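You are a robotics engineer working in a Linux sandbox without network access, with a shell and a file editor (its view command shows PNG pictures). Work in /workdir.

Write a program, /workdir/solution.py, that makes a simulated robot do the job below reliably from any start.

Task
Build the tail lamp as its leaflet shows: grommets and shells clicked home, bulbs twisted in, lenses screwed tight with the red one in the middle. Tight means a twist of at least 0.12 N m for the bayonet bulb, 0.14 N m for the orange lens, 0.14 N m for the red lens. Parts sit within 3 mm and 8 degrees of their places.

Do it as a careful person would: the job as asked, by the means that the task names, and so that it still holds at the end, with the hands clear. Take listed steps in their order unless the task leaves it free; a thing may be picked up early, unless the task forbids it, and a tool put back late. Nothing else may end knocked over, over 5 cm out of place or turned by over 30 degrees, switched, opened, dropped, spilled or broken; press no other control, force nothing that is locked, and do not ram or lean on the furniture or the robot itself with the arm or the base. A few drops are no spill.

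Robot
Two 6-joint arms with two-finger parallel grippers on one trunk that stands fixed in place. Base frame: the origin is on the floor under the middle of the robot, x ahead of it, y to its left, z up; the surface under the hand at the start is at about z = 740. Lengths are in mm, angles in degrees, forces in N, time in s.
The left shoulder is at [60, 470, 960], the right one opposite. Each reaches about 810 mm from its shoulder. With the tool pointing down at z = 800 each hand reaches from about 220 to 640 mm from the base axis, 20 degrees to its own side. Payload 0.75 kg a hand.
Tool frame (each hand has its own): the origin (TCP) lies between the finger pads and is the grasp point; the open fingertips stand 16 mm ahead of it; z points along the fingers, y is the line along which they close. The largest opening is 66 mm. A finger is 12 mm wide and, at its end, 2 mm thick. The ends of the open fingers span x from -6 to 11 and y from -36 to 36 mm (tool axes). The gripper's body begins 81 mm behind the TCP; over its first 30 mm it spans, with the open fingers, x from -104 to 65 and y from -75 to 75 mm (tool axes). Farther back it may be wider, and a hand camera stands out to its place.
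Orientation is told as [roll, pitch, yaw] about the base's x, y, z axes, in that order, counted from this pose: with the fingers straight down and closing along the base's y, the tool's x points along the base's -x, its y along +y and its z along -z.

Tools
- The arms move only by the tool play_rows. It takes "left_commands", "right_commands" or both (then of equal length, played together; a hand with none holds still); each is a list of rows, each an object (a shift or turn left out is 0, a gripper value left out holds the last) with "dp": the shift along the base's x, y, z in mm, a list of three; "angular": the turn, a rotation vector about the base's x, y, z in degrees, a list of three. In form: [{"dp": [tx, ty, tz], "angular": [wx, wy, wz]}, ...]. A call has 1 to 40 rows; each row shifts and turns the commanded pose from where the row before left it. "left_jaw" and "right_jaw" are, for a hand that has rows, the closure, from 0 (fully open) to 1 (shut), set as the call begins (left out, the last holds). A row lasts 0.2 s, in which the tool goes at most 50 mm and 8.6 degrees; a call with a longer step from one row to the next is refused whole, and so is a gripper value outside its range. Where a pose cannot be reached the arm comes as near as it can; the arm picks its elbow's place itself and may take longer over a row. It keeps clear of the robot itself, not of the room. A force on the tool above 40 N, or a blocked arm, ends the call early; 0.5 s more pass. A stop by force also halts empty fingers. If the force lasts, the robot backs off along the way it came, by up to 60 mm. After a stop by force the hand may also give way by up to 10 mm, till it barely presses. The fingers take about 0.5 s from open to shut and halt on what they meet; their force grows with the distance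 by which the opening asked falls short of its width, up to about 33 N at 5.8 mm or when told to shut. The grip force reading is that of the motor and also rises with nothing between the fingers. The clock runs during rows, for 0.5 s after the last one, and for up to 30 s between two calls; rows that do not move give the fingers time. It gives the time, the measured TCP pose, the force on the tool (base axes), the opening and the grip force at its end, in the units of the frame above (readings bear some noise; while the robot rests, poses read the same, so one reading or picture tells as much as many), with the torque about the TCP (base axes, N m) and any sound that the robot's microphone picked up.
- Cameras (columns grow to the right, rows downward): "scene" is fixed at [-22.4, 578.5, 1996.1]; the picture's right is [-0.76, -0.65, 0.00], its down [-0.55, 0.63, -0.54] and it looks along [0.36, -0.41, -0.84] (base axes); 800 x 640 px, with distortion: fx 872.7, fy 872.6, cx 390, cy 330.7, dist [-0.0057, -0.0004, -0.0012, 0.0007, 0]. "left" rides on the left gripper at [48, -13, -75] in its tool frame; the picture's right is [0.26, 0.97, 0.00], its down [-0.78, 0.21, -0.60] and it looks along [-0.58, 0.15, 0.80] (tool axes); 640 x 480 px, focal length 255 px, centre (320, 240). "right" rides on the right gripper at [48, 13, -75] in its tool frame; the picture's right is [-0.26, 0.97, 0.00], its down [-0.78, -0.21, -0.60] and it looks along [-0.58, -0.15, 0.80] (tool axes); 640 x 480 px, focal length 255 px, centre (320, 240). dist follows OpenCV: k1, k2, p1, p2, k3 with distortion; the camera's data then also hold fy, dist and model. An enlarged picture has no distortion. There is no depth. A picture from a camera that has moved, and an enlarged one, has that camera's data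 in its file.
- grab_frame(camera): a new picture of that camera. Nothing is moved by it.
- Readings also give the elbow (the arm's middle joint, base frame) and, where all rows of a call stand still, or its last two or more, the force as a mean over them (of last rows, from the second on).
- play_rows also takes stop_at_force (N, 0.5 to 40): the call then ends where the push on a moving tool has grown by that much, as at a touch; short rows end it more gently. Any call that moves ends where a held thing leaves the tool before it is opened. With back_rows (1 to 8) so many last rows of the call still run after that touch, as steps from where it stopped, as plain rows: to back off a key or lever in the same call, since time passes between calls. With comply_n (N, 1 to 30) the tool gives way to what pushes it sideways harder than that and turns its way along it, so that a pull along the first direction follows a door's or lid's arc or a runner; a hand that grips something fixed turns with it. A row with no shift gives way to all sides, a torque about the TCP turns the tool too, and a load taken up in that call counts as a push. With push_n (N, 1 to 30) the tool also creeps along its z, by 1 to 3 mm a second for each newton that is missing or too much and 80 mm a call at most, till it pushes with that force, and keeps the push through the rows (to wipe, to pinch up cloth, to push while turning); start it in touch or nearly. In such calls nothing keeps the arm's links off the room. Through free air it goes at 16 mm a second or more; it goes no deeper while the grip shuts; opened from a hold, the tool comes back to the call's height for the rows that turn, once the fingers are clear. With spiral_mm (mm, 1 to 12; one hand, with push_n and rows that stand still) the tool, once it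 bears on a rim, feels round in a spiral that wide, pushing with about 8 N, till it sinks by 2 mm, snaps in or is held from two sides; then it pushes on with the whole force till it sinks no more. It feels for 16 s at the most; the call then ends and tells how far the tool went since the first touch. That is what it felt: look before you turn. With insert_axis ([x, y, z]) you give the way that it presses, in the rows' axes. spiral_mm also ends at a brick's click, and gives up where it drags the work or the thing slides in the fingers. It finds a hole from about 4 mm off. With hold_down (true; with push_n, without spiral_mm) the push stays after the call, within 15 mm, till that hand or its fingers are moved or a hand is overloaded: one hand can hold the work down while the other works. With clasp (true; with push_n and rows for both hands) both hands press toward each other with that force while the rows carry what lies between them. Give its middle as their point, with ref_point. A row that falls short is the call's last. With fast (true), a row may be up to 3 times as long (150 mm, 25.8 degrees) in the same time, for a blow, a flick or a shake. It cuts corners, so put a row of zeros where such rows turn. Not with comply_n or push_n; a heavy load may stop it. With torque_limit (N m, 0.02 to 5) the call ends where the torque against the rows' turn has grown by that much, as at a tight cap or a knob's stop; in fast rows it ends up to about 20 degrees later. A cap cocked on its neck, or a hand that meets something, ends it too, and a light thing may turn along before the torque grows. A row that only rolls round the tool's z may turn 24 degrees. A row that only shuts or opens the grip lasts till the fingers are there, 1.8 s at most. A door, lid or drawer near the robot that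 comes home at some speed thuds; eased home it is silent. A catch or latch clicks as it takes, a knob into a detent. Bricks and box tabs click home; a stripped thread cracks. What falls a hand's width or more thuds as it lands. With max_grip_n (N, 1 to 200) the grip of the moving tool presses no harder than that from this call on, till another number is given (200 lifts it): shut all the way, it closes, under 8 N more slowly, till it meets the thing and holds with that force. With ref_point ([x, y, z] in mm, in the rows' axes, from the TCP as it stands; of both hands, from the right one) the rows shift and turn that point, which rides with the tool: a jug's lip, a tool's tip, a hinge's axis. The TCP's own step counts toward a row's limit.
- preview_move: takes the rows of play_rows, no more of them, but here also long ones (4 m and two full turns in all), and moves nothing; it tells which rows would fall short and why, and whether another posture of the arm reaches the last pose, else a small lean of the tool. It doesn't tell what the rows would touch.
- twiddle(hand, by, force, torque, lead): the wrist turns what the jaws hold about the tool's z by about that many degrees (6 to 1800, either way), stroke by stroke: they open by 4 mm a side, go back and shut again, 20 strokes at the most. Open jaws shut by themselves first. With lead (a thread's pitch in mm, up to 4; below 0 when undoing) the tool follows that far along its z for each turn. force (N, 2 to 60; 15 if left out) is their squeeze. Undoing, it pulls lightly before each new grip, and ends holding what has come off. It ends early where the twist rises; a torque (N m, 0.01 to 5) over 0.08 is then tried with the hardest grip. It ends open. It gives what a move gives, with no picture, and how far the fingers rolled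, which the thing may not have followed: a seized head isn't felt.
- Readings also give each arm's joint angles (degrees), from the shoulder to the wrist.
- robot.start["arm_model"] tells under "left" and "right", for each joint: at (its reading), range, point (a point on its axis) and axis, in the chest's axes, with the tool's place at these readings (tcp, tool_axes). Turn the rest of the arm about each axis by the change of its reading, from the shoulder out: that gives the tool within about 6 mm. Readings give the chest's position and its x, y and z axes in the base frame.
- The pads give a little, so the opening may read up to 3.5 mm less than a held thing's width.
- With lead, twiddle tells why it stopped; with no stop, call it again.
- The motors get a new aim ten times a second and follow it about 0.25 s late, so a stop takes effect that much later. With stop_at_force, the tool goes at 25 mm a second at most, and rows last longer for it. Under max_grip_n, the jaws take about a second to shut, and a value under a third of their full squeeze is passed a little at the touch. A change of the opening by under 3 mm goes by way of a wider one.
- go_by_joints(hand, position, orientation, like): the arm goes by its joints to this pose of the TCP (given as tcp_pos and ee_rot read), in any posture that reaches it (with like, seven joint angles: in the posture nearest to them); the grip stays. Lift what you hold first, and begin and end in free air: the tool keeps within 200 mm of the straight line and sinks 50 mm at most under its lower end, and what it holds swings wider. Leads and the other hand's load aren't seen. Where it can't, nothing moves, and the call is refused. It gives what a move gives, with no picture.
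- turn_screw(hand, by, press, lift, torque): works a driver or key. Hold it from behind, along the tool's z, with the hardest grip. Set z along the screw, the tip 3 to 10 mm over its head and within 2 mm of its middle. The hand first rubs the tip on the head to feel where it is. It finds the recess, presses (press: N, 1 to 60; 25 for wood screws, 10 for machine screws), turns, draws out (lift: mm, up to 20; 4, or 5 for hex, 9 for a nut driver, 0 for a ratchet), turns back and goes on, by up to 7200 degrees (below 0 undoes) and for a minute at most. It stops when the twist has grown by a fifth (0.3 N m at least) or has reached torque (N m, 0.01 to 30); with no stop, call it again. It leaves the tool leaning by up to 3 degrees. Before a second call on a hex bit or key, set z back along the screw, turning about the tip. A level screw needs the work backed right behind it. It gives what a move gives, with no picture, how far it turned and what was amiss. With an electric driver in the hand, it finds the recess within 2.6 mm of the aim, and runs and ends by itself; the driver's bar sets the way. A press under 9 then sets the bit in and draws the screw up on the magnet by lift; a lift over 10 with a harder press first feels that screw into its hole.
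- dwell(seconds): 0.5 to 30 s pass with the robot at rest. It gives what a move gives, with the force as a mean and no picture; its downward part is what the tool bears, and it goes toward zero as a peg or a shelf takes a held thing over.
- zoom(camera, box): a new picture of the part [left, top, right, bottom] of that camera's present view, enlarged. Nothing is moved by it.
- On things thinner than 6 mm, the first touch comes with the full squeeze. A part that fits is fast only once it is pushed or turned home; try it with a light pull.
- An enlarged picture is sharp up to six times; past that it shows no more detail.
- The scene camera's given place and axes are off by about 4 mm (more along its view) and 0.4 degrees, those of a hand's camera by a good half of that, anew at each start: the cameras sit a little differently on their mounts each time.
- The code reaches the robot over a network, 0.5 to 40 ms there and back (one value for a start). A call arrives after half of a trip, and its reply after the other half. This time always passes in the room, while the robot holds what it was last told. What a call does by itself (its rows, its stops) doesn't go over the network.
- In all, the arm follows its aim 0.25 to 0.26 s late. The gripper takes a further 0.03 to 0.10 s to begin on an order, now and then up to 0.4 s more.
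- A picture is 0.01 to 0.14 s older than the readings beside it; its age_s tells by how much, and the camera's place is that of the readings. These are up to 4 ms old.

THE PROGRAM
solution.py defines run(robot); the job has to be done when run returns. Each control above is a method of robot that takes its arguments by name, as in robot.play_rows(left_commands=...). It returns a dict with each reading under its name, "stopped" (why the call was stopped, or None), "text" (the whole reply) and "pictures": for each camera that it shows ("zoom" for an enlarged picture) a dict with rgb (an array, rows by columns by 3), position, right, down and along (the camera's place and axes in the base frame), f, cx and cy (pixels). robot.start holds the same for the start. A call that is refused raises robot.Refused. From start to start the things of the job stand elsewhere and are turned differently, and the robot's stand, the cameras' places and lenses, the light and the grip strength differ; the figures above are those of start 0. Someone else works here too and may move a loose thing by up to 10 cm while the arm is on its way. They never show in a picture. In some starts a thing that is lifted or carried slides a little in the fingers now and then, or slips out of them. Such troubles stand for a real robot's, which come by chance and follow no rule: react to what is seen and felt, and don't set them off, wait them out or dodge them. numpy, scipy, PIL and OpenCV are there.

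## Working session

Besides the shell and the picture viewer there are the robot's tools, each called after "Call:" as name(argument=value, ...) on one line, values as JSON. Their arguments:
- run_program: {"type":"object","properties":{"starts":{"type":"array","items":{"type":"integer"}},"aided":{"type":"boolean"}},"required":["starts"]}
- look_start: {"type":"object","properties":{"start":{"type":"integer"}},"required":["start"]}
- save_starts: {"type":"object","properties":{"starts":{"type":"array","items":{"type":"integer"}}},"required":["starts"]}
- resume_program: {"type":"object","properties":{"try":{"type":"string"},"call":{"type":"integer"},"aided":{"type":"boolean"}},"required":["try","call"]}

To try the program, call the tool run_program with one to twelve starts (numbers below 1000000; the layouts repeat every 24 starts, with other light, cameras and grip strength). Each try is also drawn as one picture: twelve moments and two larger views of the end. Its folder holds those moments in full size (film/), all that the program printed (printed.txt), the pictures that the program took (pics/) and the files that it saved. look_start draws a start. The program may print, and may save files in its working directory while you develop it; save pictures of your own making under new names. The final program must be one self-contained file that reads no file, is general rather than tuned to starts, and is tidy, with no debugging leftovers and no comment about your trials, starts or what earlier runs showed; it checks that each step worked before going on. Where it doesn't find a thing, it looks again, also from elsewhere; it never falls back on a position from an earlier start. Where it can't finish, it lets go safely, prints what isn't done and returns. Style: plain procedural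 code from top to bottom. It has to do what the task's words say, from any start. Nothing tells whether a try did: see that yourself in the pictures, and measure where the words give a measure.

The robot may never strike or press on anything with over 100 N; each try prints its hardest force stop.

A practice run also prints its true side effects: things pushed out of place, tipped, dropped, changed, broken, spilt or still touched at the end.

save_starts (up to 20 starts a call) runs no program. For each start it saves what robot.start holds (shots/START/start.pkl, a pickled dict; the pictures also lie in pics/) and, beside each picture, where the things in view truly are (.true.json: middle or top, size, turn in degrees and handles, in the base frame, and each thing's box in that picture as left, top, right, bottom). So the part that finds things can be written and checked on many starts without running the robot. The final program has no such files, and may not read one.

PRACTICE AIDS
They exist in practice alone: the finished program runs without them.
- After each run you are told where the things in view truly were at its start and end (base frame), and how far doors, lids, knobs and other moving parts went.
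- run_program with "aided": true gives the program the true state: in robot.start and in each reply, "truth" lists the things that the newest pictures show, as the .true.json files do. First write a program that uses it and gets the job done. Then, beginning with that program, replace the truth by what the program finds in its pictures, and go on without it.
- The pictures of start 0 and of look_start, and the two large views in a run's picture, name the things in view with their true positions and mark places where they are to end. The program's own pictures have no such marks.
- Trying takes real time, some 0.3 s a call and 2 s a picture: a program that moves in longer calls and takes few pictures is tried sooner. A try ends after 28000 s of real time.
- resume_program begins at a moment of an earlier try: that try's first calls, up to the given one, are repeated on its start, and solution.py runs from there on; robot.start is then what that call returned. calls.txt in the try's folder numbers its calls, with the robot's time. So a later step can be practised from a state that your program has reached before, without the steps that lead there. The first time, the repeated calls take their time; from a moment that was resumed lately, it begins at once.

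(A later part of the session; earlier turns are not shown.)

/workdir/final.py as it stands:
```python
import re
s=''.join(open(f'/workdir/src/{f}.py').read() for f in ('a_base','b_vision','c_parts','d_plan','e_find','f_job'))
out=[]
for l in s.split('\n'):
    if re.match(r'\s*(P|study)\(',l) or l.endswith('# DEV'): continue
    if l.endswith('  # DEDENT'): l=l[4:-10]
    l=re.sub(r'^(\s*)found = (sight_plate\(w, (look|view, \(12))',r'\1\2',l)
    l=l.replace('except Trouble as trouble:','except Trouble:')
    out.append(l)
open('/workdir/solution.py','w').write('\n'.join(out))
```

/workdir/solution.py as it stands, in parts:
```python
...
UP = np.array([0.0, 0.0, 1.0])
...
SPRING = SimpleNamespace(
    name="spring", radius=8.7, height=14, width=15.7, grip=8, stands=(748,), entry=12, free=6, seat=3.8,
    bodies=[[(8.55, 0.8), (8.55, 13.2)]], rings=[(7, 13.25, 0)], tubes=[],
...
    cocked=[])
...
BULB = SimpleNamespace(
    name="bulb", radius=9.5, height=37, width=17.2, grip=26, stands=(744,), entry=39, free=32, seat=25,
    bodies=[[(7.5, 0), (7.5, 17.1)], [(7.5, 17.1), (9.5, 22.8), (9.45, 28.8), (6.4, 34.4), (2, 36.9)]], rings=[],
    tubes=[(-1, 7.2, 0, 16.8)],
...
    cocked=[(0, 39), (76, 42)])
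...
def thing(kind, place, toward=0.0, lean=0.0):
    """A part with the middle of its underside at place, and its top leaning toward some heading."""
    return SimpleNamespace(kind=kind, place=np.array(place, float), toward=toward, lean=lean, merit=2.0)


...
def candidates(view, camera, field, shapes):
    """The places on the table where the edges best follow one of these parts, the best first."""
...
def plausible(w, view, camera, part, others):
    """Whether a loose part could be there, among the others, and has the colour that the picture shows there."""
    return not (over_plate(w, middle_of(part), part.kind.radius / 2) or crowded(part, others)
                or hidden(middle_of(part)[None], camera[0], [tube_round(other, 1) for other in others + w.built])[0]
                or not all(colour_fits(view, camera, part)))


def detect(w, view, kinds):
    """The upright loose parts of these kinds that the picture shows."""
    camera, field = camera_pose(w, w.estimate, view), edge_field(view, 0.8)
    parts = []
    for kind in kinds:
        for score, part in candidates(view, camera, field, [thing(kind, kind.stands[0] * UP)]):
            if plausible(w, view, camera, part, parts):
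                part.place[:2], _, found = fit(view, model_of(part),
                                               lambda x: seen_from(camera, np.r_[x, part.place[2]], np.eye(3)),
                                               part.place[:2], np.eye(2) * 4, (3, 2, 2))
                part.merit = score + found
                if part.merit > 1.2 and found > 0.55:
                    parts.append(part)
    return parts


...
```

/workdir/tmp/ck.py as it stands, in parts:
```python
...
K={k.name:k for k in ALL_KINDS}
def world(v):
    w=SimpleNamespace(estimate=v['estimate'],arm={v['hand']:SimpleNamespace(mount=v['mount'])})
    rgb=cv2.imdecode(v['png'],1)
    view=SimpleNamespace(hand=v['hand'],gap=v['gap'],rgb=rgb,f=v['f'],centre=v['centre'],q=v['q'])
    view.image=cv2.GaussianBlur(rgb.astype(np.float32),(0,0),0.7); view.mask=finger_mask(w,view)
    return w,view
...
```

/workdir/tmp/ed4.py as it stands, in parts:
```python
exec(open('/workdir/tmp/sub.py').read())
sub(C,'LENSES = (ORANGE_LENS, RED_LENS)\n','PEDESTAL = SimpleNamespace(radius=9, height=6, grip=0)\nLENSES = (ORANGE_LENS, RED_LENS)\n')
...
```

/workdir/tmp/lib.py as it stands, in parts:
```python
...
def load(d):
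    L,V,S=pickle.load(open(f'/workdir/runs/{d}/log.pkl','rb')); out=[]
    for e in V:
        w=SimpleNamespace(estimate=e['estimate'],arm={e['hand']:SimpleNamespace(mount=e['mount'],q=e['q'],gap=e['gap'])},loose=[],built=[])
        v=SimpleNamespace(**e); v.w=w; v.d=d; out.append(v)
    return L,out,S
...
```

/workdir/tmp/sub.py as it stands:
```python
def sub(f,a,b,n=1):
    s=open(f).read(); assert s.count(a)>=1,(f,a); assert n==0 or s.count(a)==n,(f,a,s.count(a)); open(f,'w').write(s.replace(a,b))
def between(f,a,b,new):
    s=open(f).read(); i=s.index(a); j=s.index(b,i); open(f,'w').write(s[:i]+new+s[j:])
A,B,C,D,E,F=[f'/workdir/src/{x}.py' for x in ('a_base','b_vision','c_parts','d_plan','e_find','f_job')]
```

View /workdir/tmp/ck.png

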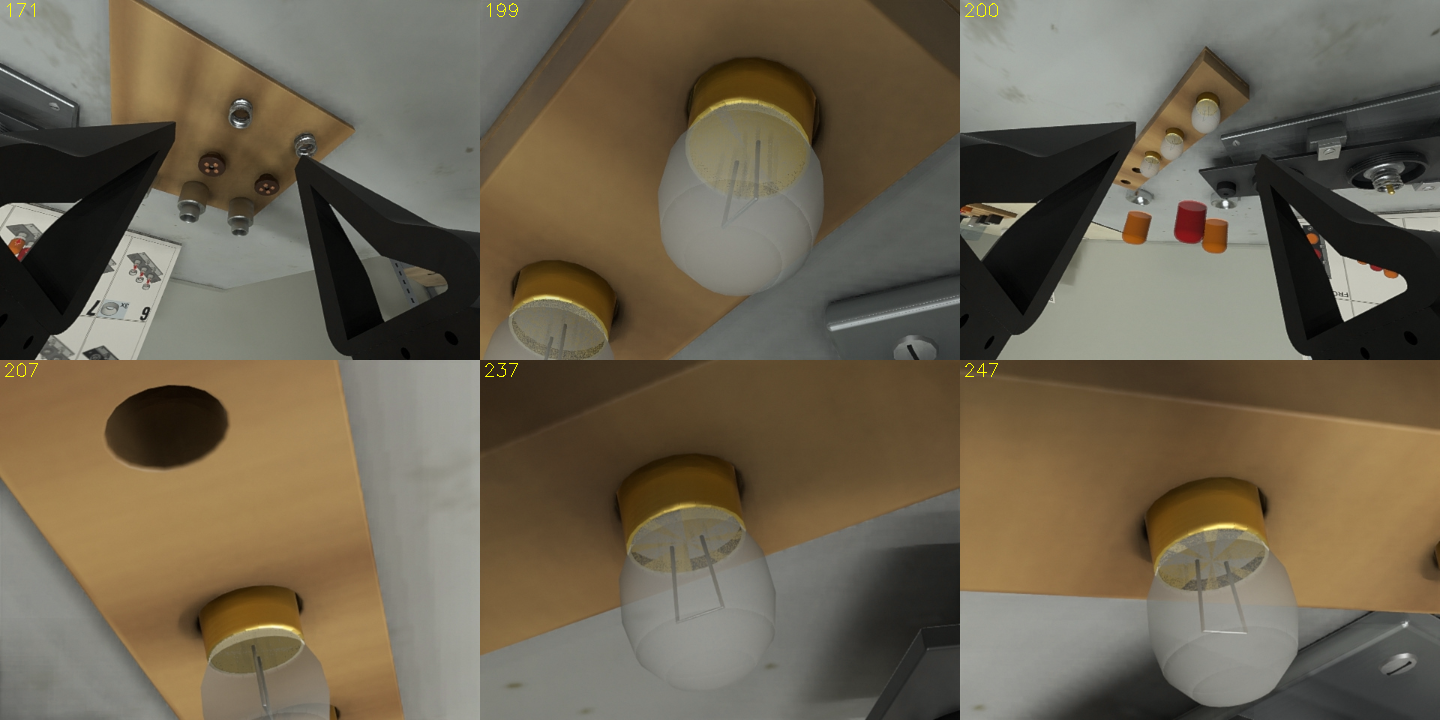

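```bash
cd /workdir && python3 - <<'EOF'
exec(open('/workdir/tmp/sub.py').read())
sub(E,'''    for kind in kinds:
        for score, part in candidates(view, camera, field, [thing(kind, kind.stands[0] * UP)]):
            if plausible(w, view, camera, part, parts):
''','''    for kind in kinds:
        lookalikes = [other for other in w.loose if kind is SPRING and other.kind is BULB]
        for score, part in candidates(view, camera, field, [thing(kind, kind.stands[0] * UP)]):
            if plausible(w, view, camera, part, parts + lookalikes):
''')
EOF
python3 final.py && cat > tmp/ck6.py <<'EOF'
exec(open('/workdir/tmp/ck.py').read().split("HOOK=")[0])
V=pickle.load(open('runs/051_start108/log.pkl','rb'))[1]
for v in V:
    if v['caller'][-1] in ('survey','grasp') and (100<v['n']<125 or v['n'] in (171,) or 200<=v['n']<304):
        w,view=world(v); w.built=[thing(K[k],p) for k,p in v['built']]; out=[]
        for loose in ([],[thing(K[k],p) for k,p in v['loose']]):
            w.loose=loose; out.append([(p.place[:2].round().tolist(),round(float(p.merit),2)) for p in detect(w,view,[SPRING])])
        if out[0] or out[1]: print(v['n'],'before',out[0],'now',out[1],flush=True)
EOF
timeout 150 python3 tmp/ck6.py; awk 'length>120' solution.py; python3 -m pyflakes solution.py 2>/dev/null; diff tmp/final_045.py solution.py; cp solution.py tmp/final_052.py
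```

```text
111 before [([437.0, -183.0], 1.26)] now []
114 before [([400.0, -98.0], 1.37)] now []
117 before [([365.0, 195.0], 1.41)] now [([365.0, 195.0], 1.41)]
171 before [([353.0, 254.0], 1.56), ([341.0, 313.0], 1.31)] now [([353.0, 254.0], 1.56), ([341.0, 313.0], 1.31)]
204 before [([437.0, -183.0], 1.24)] now []
213 before [([439.0, -162.0], 1.3)] now []
221 before [([415.0, -125.0], 1.39), ([437.0, -168.0], 1.35), ([393.0, -83.0], 1.32)] now []
235 before [([445.0, -161.0], 1.35)] now []
240 before [([416.0, -125.0], 1.39), ([437.0, -168.0], 1.34), ([393.0, -83.0], 1.32)] now []
245 before [([439.0, -162.0], 1.37)] now []
251 before [([439.0, -162.0], 1.36)] now []
254 before [([416.0, -125.0], 1.4), ([438.0, -168.0], 1.35), ([394.0, -83.0], 1.32)] now []
261 before [([439.0, -161.0], 1.35)] now []
269 before [([415.0, -125.0], 1.39), ([437.0, -168.0], 1.37)] now []
282 before [([445.0, -161.0], 1.4)] now []
287 before [([415.0, -126.0], 1.38), ([437.0, -168.0], 1.35), ([393.0, -83.0], 1.31)] now []
292 before [([439.0, -162.0], 1.37)] now []
296 before [([400.0, -83.0], 1.39), ([422.0, -125.0], 1.25)] now []
301 before [([445.0, -161.0], 1.43)] now []
39a40,43
> class Lost(Trouble):
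>     """A part that a search of the whole table did not find."""
> 
> 
666a671
> #   cocked: the same for the ways in which it may be caught on its guide
673c678,679
<     sunk=4.5, vague=0.01, count=2, toppled=(50, 5), colour=[(0, 0.6), (-0.15, 0.15), (-0.2, 0.2)])
---
>     sunk=4.5, vague=0.01, count=2, toppled=(50, 5), colour=[(0, 0.6), (-0.15, 0.15), (-0.2, 0.2)],
>     cocked=[(0, 0), (14, -1), (28, 0), (50, 5)])
677c683,684
<     sunk=0, vague=0.04, count=3, toppled=(90, 8.5), colour=[(0.2, 1.2), (-0.1, 0.25), (-0.1, 0.45)])
---
>     sunk=0, vague=0.04, count=3, toppled=(90, 8.5), colour=[(0.2, 1.2), (-0.1, 0.25), (-0.1, 0.45)],
>     cocked=[])
681c688,689
<     sunk=0, vague=0.005, count=3, toppled=None, colour=[(0.1, 1.1), (0.08, 0.6), (-0.1, 0.45)])
---
>     sunk=0, vague=0.005, count=3, toppled=None, colour=[(0.1, 1.1), (0.08, 0.6), (-0.1, 0.45)],
>     cocked=[])
686c694,695
<     sunk=3, vague=0.005, count=3, toppled=(90, 15.5), colour=[(0.2, 1.4), (-0.12, 0.2), (-0.12, 0.3)])
---
>     sunk=3, vague=0.005, count=3, toppled=(90, 15.5), colour=[(0.2, 1.4), (-0.12, 0.2), (-0.12, 0.3)],
>     cocked=[(0, 24), (31, 14), (40, 15), (49, 16), (58, 17.5)])
691c700,701
<     sunk=0, vague=0.005, count=3, toppled=None, colour=[(0.35, 1.6), (-0.1, 0.1), (-0.15, 0.15)])
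---
>     sunk=0, vague=0.005, count=3, toppled=None, colour=[(0.35, 1.6), (-0.1, 0.1), (-0.15, 0.15)],
>     cocked=[(0, 39), (14, 37), (28, 35), (40, 33)])
696c706,707
<     sunk=15, vague=0.015, count=3, toppled=(85, 7.5), colour=[(0.65, 1.5), (-0.08, 0.16), (-0.1, 0.35)])
---
>     sunk=15, vague=0.015, count=3, toppled=(85, 7.5), colour=[(0.65, 1.5), (-0.08, 0.16), (-0.1, 0.35)],
>     cocked=[(0, 39), (76, 42)])
700c711,712
<     sunk=4, vague=0.005, count=2, toppled=(90, 28), colour=[(0.3, 1.1), (0.35, 1.0), (0.6, 4)])
---
>     sunk=4, vague=0.005, count=2, toppled=(90, 28), colour=[(0.3, 1.1), (0.35, 1.0), (0.6, 4)],
>     cocked=[(0, 41), (18, 35), (35, 33), (52, 32)])
877a890
>     parts = [part for part in parts if apart(part.place, goal) < 25] or parts
944a958
>     """Whether the brightness, and each of the two hues, that the picture shows at a part's top are its own."""
951c965
<     return all(low < value < high for value, (low, high) in zip(values, kind.colour))
---
>     return [low < value < high for value, (low, high) in zip(values, kind.colour)]
973c987
<                 or not colour_fits(view, camera, part))
---
>                 or not all(colour_fits(view, camera, part)))
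980a995
>         lookalikes = [other for other in w.loose if kind is SPRING and other.kind is BULB]
982c997
<             if plausible(w, view, camera, part, parts):
---
>             if plausible(w, view, camera, part, parts + lookalikes):
1097,1098c1112,1114
<     kind = guesses[0].kind
<     view = close_look(w, hand, middle_of(guesses[0]), np.hypot(kind.radius, kind.height / 2) + 10)
---
>     kind, middle = guesses[0].kind, middle_of(guesses[0])
>     margin = 10 + max(apart(middle_of(guess), middle) for guess in guesses)
>     view = close_look(w, hand, middle, np.hypot(kind.radius, kind.height / 2) + margin)
1126c1142,1143
<     red, green, _ = colour_at(view, camera, part.place + circle(12 * UP, 4, 0)[:, :3] @ axes.T)
---
>     glass = circle((27 if part.lean > 45 else 12) * UP, 4, 0)[:, :3]
>     red, green, _ = colour_at(view, camera, part.place + glass @ axes.T)
1253a1271,1272
>             if 0 < part.lean < 65:  # lifted straight up, it would hook what it is caught on
>                 glide(w, hand, along(part, 14) + UP, arm.held.tip, speed=3)
1333c1352
<             raise Trouble("no %s was found within reach" % kind.name)
---
>             raise Lost("no %s was found within reach" % kind.name)
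1398,1402c1417,1423
< def check_cocked(w, hand, y):
<     """Counts a grommet as loose if a close look shows it standing or leaning on the rim of its hole."""
<     part = thing(GROMMET, on_plate(w, 0, y, 0))
<     seen = locate(w, hand, [part] + leaning(part, 14, -1) + leaning(part, 28, 0) + leaning(part, *GROMMET.toppled))[0]
<     if seen.merit > 1:
---
> def check_cocked(w, hand, kind, y):
>     """Counts a part as loose if a close look shows it caught on its guide, which must else be seen to be clear."""
>     guesses = [thing(kind, on_plate(w, 0, y, height) - 8 * np.sin(np.radians(lean)) * rz(toward)[:, 0], toward, lean)
>                for lean, height in kind.cocked for toward in range(0, 360, 15 if lean else 360)]
>     seen, view = locate(w, hand, guesses)
>     camera, below = camera_pose(w, w.estimate, view), [part for part in w.built if part.y == y]
>     if seen.merit > 1 and all(colour_fits(view, camera, seen)[1:]) and not looks_empty(w, view, seen):
1403a1425,1426
>     elif below and fitted(view, camera, below[-1]).merit < 0.8:
>         raise Trouble("something lies on the %s" % below[-1].kind.name)
1415,1416c1438,1439
<         if kind is GROMMET and not built(w, kind, y):
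<             check_cocked(w, w.working, y)
---
>         if kind.cocked and (kind.name, y) in w.clicked and not built(w, kind, y):
>             check_cocked(w, w.working, kind, y)
1420c1443
<     snaps = w.snaps
---
>     snaps, w.clicked[kind.name, y] = w.snaps, False
1558a1582,1584
>         except Lost:
>             if attempt:
>                 raise
```

Call:
run_program(starts=[130,131,132])

```text
start 130: the program ran to its end; ended at 1617 s after 1095 calls; force stops 0; side effects: none; picture: runs/052_start130/film.png
truly, at the start (base frame, mm): coil spring middle [404.0, 345.0, 755.0], turned -61.0 degrees; brown rivet disc middle [455.0, 373.0, 759.0], turned -61.0 degrees; chrome reflector middle [533.0, -167.0, 747.0], turned -89.0 degrees; coil spring middle [433.0, 292.0, 755.0], turned 9.0 degrees; brown rivet disc middle [484.0, 320.0, 759.0], turned -36.0 degrees; chrome reflector middle [532.0, -248.0, 747.0], turned -75.0 degrees; coil spring middle [462.0, 240.0, 755.0], turned 79.0 degrees; brown rivet disc middle [513.0, 268.0, 759.0], turned -11.0 degrees; chrome reflector middle [469.0, -346.0, 747.0], turned -78.0 degrees; holder shell middle [505.0, 401.0, 767.0], turned -61.0 degrees; bayonet bulb middle [350.0, -128.0, 762.0], turned -55.0 degrees; orange lens middle [654.0, -237.0, 774.0], turned -85.0 degrees; holder shell middle [534.0, 348.0, 767.0], turned -61.0 degrees; bayonet bulb middle [376.0, -165.0, 762.0], turned -55.0 degrees; red lens middle [608.0, -154.0, 774.0], turned -85.0 degrees; holder shell middle [563.0, 296.0, 767.0], turned -61.0 degrees
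truly, at the end (base frame, mm): chrome reflector middle [495.0, 26.0, 800.0], turned -100.0 degrees; chrome reflector middle [495.0, -57.0, 800.0], turned -58.0 degrees; chrome reflector middle [495.0, 107.0, 800.0], turned -56.0 degrees; holder shell middle [495.0, 25.0, 786.0], turned -98.0 degrees; bayonet bulb middle [495.0, 107.0, 809.0], turned -102.0 degrees; orange lens middle [495.0, -57.0, 800.0], turned -63.0 degrees; holder shell middle [495.0, 107.0, 786.0], turned -87.0 degrees; bayonet bulb middle [495.0, 25.0, 809.0], turned -72.0 degrees; red lens middle [495.0, 25.0, 800.0], turned -64.0 degrees; holder shell middle [495.0, -57.0, 786.0], turned -52.0 degrees; bayonet bulb middle [495.0, -57.0, 809.0], turned -123.0 degrees; orange lens middle [495.0, 107.0, 800.0], turned -78.0 degrees; mounting grommet middle [495.0, 161.0, 768.0], turned 42.0 degrees; mounting grommet middle [495.0, -111.0, 768.0], turned 8.0 degrees; parts board middle [485.0, 320.0, 750.0], turned -61.0 degrees; bulb rest middle [403.0, -199.0, 748.0], turned -56.0 degrees
The tail lamp is built.

start 131: the program ran to its end; ended at 1501 s after 1053 calls; force stops 0; side effects: none; picture: runs/052_start131/film.png
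truly, at the start (base frame, mm): coil spring middle [335.0, 382.0, 755.0], turned -69.0 degrees; brown rivet disc middle [389.0, 403.0, 759.0], turned -69.0 degrees; chrome reflector middle [497.0, -209.0, 747.0], turned -86.0 degrees; coil spring middle [357.0, 326.0, 755.0], turned 1.0 degrees; brown rivet disc middle [411.0, 347.0, 759.0], turned -44.0 degrees; chrome reflector middle [499.0, -279.0, 747.0], turned -83.0 degrees; coil spring middle [379.0, 270.0, 755.0], turned 71.0 degrees; brown rivet disc middle [433.0, 291.0, 759.0], turned -19.0 degrees; chrome reflector middle [488.0, -370.0, 747.0], turned -88.0 degrees; holder shell middle [443.0, 424.0, 767.0], turned -69.0 degrees; bayonet bulb middle [358.0, -182.0, 762.0], turned -75.0 degrees; orange lens middle [669.0, -247.0, 774.0], turned -92.0 degrees; holder shell middle [465.0, 368.0, 767.0], turned -69.0 degrees; bayonet bulb middle [370.0, -226.0, 762.0], turned -75.0 degrees; red lens middle [615.0, -134.0, 774.0], turned -82.0 degrees; holder shell middle [487.0, 312.0, 767.0], turned -69.0 degrees
truly, at the end (base frame, mm): chrome reflector middle [495.0, 26.0, 800.0], turned -108.0 degrees; chrome reflector middle [495.0, -57.0, 800.0], turned -62.0 degrees; chrome reflector middle [495.0, 107.0, 800.0], turned -67.0 degrees; holder shell middle [495.0, 107.0, 786.0], turned -102.0 degrees; bayonet bulb middle [495.0, 25.0, 809.0], turned 154.0 degrees; orange lens middle [495.0, -57.0, 800.0], turned -76.0 degrees; holder shell middle [495.0, 25.0, 786.0], turned -50.0 degrees; red lens middle [495.0, 25.0, 800.0], turned -76.0 degrees; bayonet bulb middle [495.0, 107.0, 809.0], turned -166.0 degrees; orange lens middle [495.0, 107.0, 800.0], turned -11.0 degrees; mounting grommet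 middle [495.0, 161.0, 768.0], turned -101.0 degrees; mounting grommet middle [495.0, -111.0, 768.0], turned -55.0 degrees; parts board middle [410.0, 348.0, 750.0], turned -69.0 degrees; bulb rest middle [381.0, -270.0, 748.0], turned -76.0 degrees
The tail lamp is built.

start 132: the program ran to its end; ended at 1473 s after 1007 calls; force stops 0; side effects: none; picture: runs/052_start132/film.png
truly, at the start (base frame, mm): coil spring middle [342.0, 311.0, 755.0], turned -79.0 degrees; brown rivet disc middle [399.0, 322.0, 759.0], turned -79.0 degrees; chrome reflector middle [578.0, -144.0, 747.0], turned -90.0 degrees; coil spring middle [354.0, 252.0, 755.0], turned -9.0 degrees; brown rivet disc middle [410.0, 263.0, 759.0], turned -54.0 degrees; chrome reflector middle [537.0, -286.0, 747.0], turned -96.0 degrees; coil spring middle [365.0, 193.0, 755.0], turned 61.0 degrees; brown rivet disc middle [422.0, 205.0, 759.0], turned -29.0 degrees; chrome reflector middle [477.0, -375.0, 747.0], turned -51.0 degrees; holder shell middle [455.0, 334.0, 767.0], turned -79.0 degrees; bayonet bulb middle [389.0, -91.0, 762.0], turned -63.0 degrees; orange lens middle [713.0, -211.0, 774.0], turned -103.0 degrees; holder shell middle [467.0, 275.0, 767.0], turned -79.0 degrees; bayonet bulb middle [409.0, -131.0, 762.0], turned -63.0 degrees; red lens middle [610.0, -218.0, 774.0], turned -85.0 degrees; holder shell middle [479.0, 216.0, 767.0], turned -79.0 degrees
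truly, at the end (base frame, mm): chrome reflector middle [495.0, -57.0, 800.0], turned -29.0 degrees; chrome reflector middle [495.0, 25.0, 800.0], turned -28.0 degrees; chrome reflector middle [495.0, 107.0, 800.0], turned -30.0 degrees; holder shell middle [495.0, 107.0, 786.0], turned -100.0 degrees; bayonet bulb middle [495.0, 107.0, 809.0], turned -117.0 degrees; orange lens middle [495.0, -57.0, 800.0], turned -47.0 degrees; holder shell middle [495.0, 25.0, 786.0], turned -68.0 degrees; bayonet bulb middle [495.0, 25.0, 809.0], turned -118.0 degrees; red lens middle [495.0, 25.0, 800.0], turned -61.0 degrees; holder shell middle [495.0, -57.0, 786.0], turned -48.0 degrees; bayonet bulb middle [495.0, -57.0, 809.0], turned -131.0 degrees; orange lens middle [495.0, 107.0, 800.0], turned 18.0 degrees; mounting grommet middle [495.0, 161.0, 768.0], turned -79.0 degrees; mounting grommet middle [495.0, -111.0, 768.0], turned -49.0 degrees; parts board middle [411.0, 263.0, 750.0], turned -78.0 degrees; bulb rest middle [431.0, -167.0, 748.0], turned -63.0 degrees
The tail lamp is built.
```

```bash
cd /workdir; cmp solution.py tmp/final_052.py && echo same; wc -l solution.py; ls -dt tries/* 2>/dev/null | head; ls; uptime; nproc
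```

```text
same
1637 solution.py
build.sh
final.py
old
pics
runs
shots
solution.py
src
src_030
src_033
src_039
src_040
src_044
src_045
start0
tmp
 16:27:34 up 22:05,  0 users,  load average: 0.00, 0.00, 0.01
2
```

```bash
cd /workdir; ls -lt runs | head -8; d=$(ls -dt runs/* | head -1); ls -la --time-style=full-iso $d $d/* | head -60
```

```text
total 700
drwxr-xr-x 4 agent agent 4096 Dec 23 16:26 052_start130
drwxr-xr-x 4 agent agent 4096 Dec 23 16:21 052_start131
drwxr-xr-x 4 agent agent 4096 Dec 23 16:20 052_start132
drwxr-xr-x 4 agent agent 4096 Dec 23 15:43 051_start108
drwxr-xr-x 4 agent agent 4096 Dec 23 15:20 051_start110
drwxr-xr-x 4 agent agent 4096 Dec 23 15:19 051_start112
drwxr-xr-x 4 agent agent 4096 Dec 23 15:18 051_start113
-rw-r--r-- 1 agent agent   23824 1970-01-01 00:00:00.000000000 +0000 runs/052_start130/calls.txt
-rw-r--r-- 1 agent agent 1145090 1970-01-01 00:00:00.000000000 +0000 runs/052_start130/film.png
-rw-r--r-- 1 agent agent      24 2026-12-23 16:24:35.186432550 +0000 runs/052_start130/printed.txt
-rw-r--r-- 1 agent agent   77182 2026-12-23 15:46:48.436479536 +0000 runs/052_start130/solution.py

runs/052_start130:
total 1248
drwxr-xr-x   4 agent agent    4096 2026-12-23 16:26:50.968774876 +0000 .
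drwxr-xr-x 177 agent agent    4096 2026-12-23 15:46:48.560673546 +0000 ..
-rw-r--r--   1 agent agent   23824 1970-01-01 00:00:00.000000000 +0000 calls.txt
drwxr-xr-x   2 agent agent    4096 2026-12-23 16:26:50.876774872 +0000 film
-rw-r--r--   1 agent agent 1145090 1970-01-01 00:00:00.000000000 +0000 film.png
drwxr-xr-x   2 agent agent   12288 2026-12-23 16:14:19.438662824 +0000 pics
-rw-r--r--   1 agent agent      24 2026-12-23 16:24:35.186432550 +0000 printed.txt
-rw-r--r--   1 agent agent   77182 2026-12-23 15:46:48.436479536 +0000 solution.py

runs/052_start130/film:
total 2408
drwxr-xr-x 2 agent agent   4096 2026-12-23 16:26:50.876774872 +0000 .
drwxr-xr-x 4 agent agent   4096 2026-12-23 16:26:50.968774876 +0000 ..
-rw-r--r-- 1 agent agent 209376 1970-01-01 00:00:00.000000000 +0000 00_0s.png
-rw-r--r-- 1 agent agent 205234 1970-01-01 00:00:00.000000000 +0000 01_56s.png
-rw-r--r-- 1 agent agent 200063 1970-01-01 00:00:00.000000000 +0000 02_98s.png
-rw-r--r-- 1 agent agent 208768 1970-01-01 00:00:00.000000000 +0000 03_164s.png
-rw-r--r-- 1 agent agent 208514 1970-01-01 00:00:00.000000000 +0000 04_267s.png
-rw-r--r-- 1 agent agent 208171 1970-01-01 00:00:00.000000000 +0000 05_371s.png
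-rw-r--r-- 1 agent agent 195138 1970-01-01 00:00:00.000000000 +0000 06_574s.png
-rw-r--r-- 1 agent agent 204858 1970-01-01 00:00:00.000000000 +0000 07_756s.png
-rw-r--r-- 1 agent agent 195586 1970-01-01 00:00:00.000000000 +0000 08_934s.png
-rw-r--r-- 1 agent agent 196885 1970-01-01 00:00:00.000000000 +0000 09_1155s.png
-rw-r--r-- 1 agent agent 208564 1970-01-01 00:00:00.000000000 +0000 10_1352s.png
-rw-r--r-- 1 agent agent 196124 1970-01-01 00:00:00.000000000 +0000 11_1617s.png

runs/052_start130/pics:
total 50296
drwxr-xr-x 2 agent agent  12288 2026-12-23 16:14:19.438662824 +0000 .
drwxr-xr-x 4 agent agent   4096 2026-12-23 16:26:50.968774876 +0000 ..
-rw-r--r-- 1 agent agent    196 1970-01-01 00:00:00.000000000 +0000 000_left.json
-rw-r--r-- 1 agent agent 361358 1970-01-01 00:00:00.000000000 +0000 000_left.png
-rw-r--r-- 1 agent agent    195 1970-01-01 00:00:00.000000000 +0000 000_right.json
-rw-r--r-- 1 agent agent 365544 1970-01-01 00:00:00.000000000 +0000 000_right.png
-rw-r--r-- 1 agent agent    275 1970-01-01 00:00:00.000000000 +0000 000_scene.json
-rw-r--r-- 1 agent agent 616644 1970-01-01 00:00:00.000000000 +0000 000_scene.png
-rw-r--r-- 1 agent agent    196 1970-01-01 00:00:00.000000000 +0000 006_right.json
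-rw-r--r-- 1 agent agent 381575 1970-01-01 00:00:00.000000000 +0000 006_right.png
-rw-r--r-- 1 agent agent    194 1970-01-01 00:00:00.000000000 +0000 008_right.json
-rw-r--r-- 1 agent agent 366272 1970-01-01 00:00:00.000000000 +0000 008_right.png
-rw-r--r-- 1 agent agent    197 1970-01-01 00:00:00.000000000 +0000 011_right.json
-rw-r--r-- 1 agent agent 366255 1970-01-01 00:00:00.000000000 +0000 011_right.png
-rw-r--r-- 1 agent agent    194 1970-01-01 00:00:00.000000000 +0000 013_right.json
-rw-r--r-- 1 agent agent 375380 1970-01-01 00:00:00.000000000 +0000 013_right.png
-rw-r--r-- 1 agent agent    192 1970-01-01 00:00:00.000000000 +0000 016_right.json
-rw-r--r-- 1 agent agent 380244 1970-01-01 00:00:00.000000000 +0000 016_right.png
-rw-r--r-- 1 agent agent    195 1970-01-01 00:00:00.000000000 +0000 020_left.json
-rw-r--r-- 1 agent agent 364607 1970-01-01 00:00:00.000000000 +0000 020_left.png
-rw-r--r-- 1 agent agent    192 1970-01-01 00:00:00.000000000 +0000 023_left.json
-rw-r--r-- 1 agent agent 369306 1970-01-01 00:00:00.000000000 +0000 023_left.png
-rw-r--r-- 1 agent agent    196 1970-01-01 00:00:00.000000000 +0000 026_left.json
-rw-r--r-- 1 agent agent 352608 1970-01-01 00:00:00.000000000 +0000 026_left.png
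-rw-r--r-- 1 agent agent    196 1970-01-01 00:00:00.000000000 +0000 028_left.json
```

```bash
cd /workdir; for b in 040 044 045 046 047 048 049 050 051 052; do for d in runs/${b}_*; do [ -d $d ] || continue; s=$(stat -c %y $d/solution.py 2>/dev/null| cut -c12-19); e=$(stat -c %y $d | cut -c12-19); p=$(ls $d/pics/*.png 2>/dev/null | wc -l); f=$(ls -tr $d/pics/*.png 2>/dev/null | head -1 | xargs -r stat -c %y | cut -c12-19); n=$(wc -l < $d/calls.txt); echo "$d start $s firstpic $f end $e pics $p calls $n"; done; done; for s in 130 131 132; do cat runs/052_start$s/printed.txt; grep -c go_by_joints runs/052_start$s/calls.txt; tail -2 runs/052_start$s/calls.txt; done
```

```text
runs/040_start56 start 07:38:14 firstpic 00:00:00 end 08:08:40 pics 145 calls 1019
runs/040_start57 start 07:38:40 firstpic 00:00:00 end 08:07:34 pics 147 calls 1056
runs/040_start58 start 07:38:43 firstpic 00:00:00 end 08:08:55 pics 150 calls 1083
runs/040_start59 start 07:38:13 firstpic 00:00:00 end 08:10:12 pics 149 calls 1058
runs/040_start60 start 07:39:13 firstpic 00:00:00 end 08:08:11 pics 152 calls 1016
runs/040_start61 start 07:39:14 firstpic 00:00:00 end 08:09:08 pics 159 calls 1038
runs/040_start62 start 07:39:13 firstpic 00:00:00 end 07:46:54 pics 51 calls 233
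runs/040_start63 start 07:39:11 firstpic 00:00:00 end 08:08:44 pics 148 calls 1046
runs/040_start64 start 07:38:13 firstpic 00:00:00 end 08:08:27 pics 153 calls 1021
runs/040_start65 start 07:38:13 firstpic 00:00:00 end 08:08:11 pics 149 calls 1015
runs/040_start66 start 07:38:41 firstpic 00:00:00 end 08:09:17 pics 151 calls 1082
runs/040_start67 start 07:38:44 firstpic 00:00:00 end 08:10:01 pics 154 calls 1102
runs/044_start68 start 09:00:07 firstpic 00:00:00 end 09:31:51 pics 153 calls 1045
runs/044_start69 start 08:59:39 firstpic 00:00:00 end 09:29:56 pics 150 calls 1008
runs/044_start70 start 09:00:06 firstpic 00:00:00 end 09:32:09 pics 150 calls 1055
runs/044_start71 start 08:59:40 firstpic 00:00:00 end 09:31:19 pics 158 calls 1031
runs/044_start72 start 08:59:40 firstpic 00:00:00 end 09:32:50 pics 156 calls 1118
runs/044_start73 start 08:59:07 firstpic 00:00:00 end 09:31:32 pics 146 calls 1030
runs/044_start74 start 09:00:08 firstpic 00:00:00 end 09:30:53 pics 150 calls 995
runs/044_start75 start 08:59:06 firstpic 00:00:00 end 09:31:26 pics 149 calls 1017
runs/044_start76 start 09:00:08 firstpic 00:00:00 end 09:29:58 pics 149 calls 1012
runs/044_start77 start 08:59:06 firstpic 00:00:00 end 09:29:50 pics 149 calls 980
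runs/044_start78 start 08:59:40 firstpic 00:00:00 end 09:29:37 pics 146 calls 1020
runs/044_start79 start 08:59:06 firstpic 00:00:00 end 09:31:13 pics 148 calls 1055
runs/045_start80 start 09:39:00 firstpic 00:00:00 end 10:13:26 pics 148 calls 986
runs/045_start81 start 09:39:32 firstpic 00:00:00 end 10:14:04 pics 148 calls 1045
runs/045_start82 start 09:38:23 firstpic 00:00:00 end 11:03:13 pics 344 calls 919
runs/045_start83 start 09:39:29 firstpic 00:00:00 end 10:14:21 pics 153 calls 1035
runs/045_start84 start 09:38:58 firstpic 00:00:00 end 10:14:59 pics 152 calls 1048
runs/045_start85 start 09:39:34 firstpic 00:00:00 end 10:12:07 pics 152 calls 970
runs/045_start86 start 09:38:24 firstpic 00:00:00 end 10:14:42 pics 151 calls 1046
runs/045_start87 start 09:38:25 firstpic 00:00:00 end 10:16:10 pics 155 calls 1083
runs/045_start88 start 09:38:59 firstpic 00:00:00 end 10:16:19 pics 151 calls 1071
runs/045_start89 start 09:38:59 firstpic 00:00:00 end 10:15:27 pics 149 calls 1041
runs/045_start90 start 09:38:23 firstpic 00:00:00 end 10:18:50 pics 164 calls 1135
runs/045_start91 start 09:39:35 firstpic 00:00:00 end 10:14:02 pics 148 calls 1019
runs/046_start100 start 11:59:05 firstpic 00:00:00 end 12:12:36 pics 101 calls 477
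runs/046_start101 start 11:59:06 firstpic 00:00:00 end 12:19:10 pics 154 calls 704
runs/046_start102 start 11:59:06 firstpic 00:00:00 end 12:12:26 pics 104 calls 462
runs/046_start103 start 11:58:36 firstpic 00:00:00 end 12:12:03 pics 100 calls 463
runs/046_start104 start 11:58:36 firstpic 00:00:00 end 12:17:53 pics 157 calls 618
runs/046_start105 start 11:58:36 firstpic 00:00:00 end 12:14:34 pics 111 calls 529
runs/046_start106 start 11:58:35 firstpic 00:00:00 end 12:13:22 pics 110 calls 517
runs/046_start107 start 11:59:05 firstpic 00:00:00 end 12:14:10 pics 116 calls 528
runs/047_start82 start 12:27:58 firstpic 00:00:00 end 12:38:35 pics 90 calls 424
runs/048_start82 start 12:39:34 firstpic 00:00:00 end 13:57:07 pics 238 calls 861
runs/049_start82 start 14:00:08 firstpic 00:00:00 end 14:03:38 pics 27 calls 451
runs/050_start108 start 14:06:24 firstpic 00:00:00 end 14:22:22 pics 102 calls 532
runs/050_start109 start 14:05:51 firstpic 00:00:00 end 14:22:52 pics 117 calls 539
runs/050_start110 start 14:05:49 firstpic 00:00:00 end 14:26:24 pics 130 calls 683
runs/050_start111 start 14:05:51 firstpic 00:00:00 end 14:20:27 pics 98 calls 447
runs/050_start112 start 14:06:25 firstpic 00:00:00 end 14:22:35 pics 101 calls 524
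runs/050_start113 start 14:05:50 firstpic 00:00:00 end 14:31:09 pics 135 calls 822
runs/051_start108 start 15:02:29 firstpic 00:00:00 end 15:43:45 pics 382 calls 835
runs/051_start110 start 15:02:29 firstpic 00:00:00 end 15:20:32 pics 96 calls 417
runs/051_start112 start 15:02:30 firstpic 00:00:00 end 15:19:26 pics 87 calls 400
runs/051_start113 start 15:02:28 firstpic 00:00:00 end 15:18:43 pics 88 calls 365
runs/052_start130 start 15:46:48 firstpic 00:00:00 end 16:26:50 pics 146 calls 1095
runs/052_start131 start 15:46:48 firstpic 00:00:00 end 16:21:29 pics 151 calls 1053
runs/052_start132 start 15:46:46 firstpic 00:00:00 end 16:20:15 pics 151 calls 1007
The tail lamp is built.
2
1094 1612.5 s play_rows
1095 1617.5 s play_rows
The tail lamp is built.
2
1052 1496.1 s play_rows
1053 1500.6 s play_rows
The tail lamp is built.
3
1006 1468.0 s play_rows
1007 1472.5 s play_rows
```

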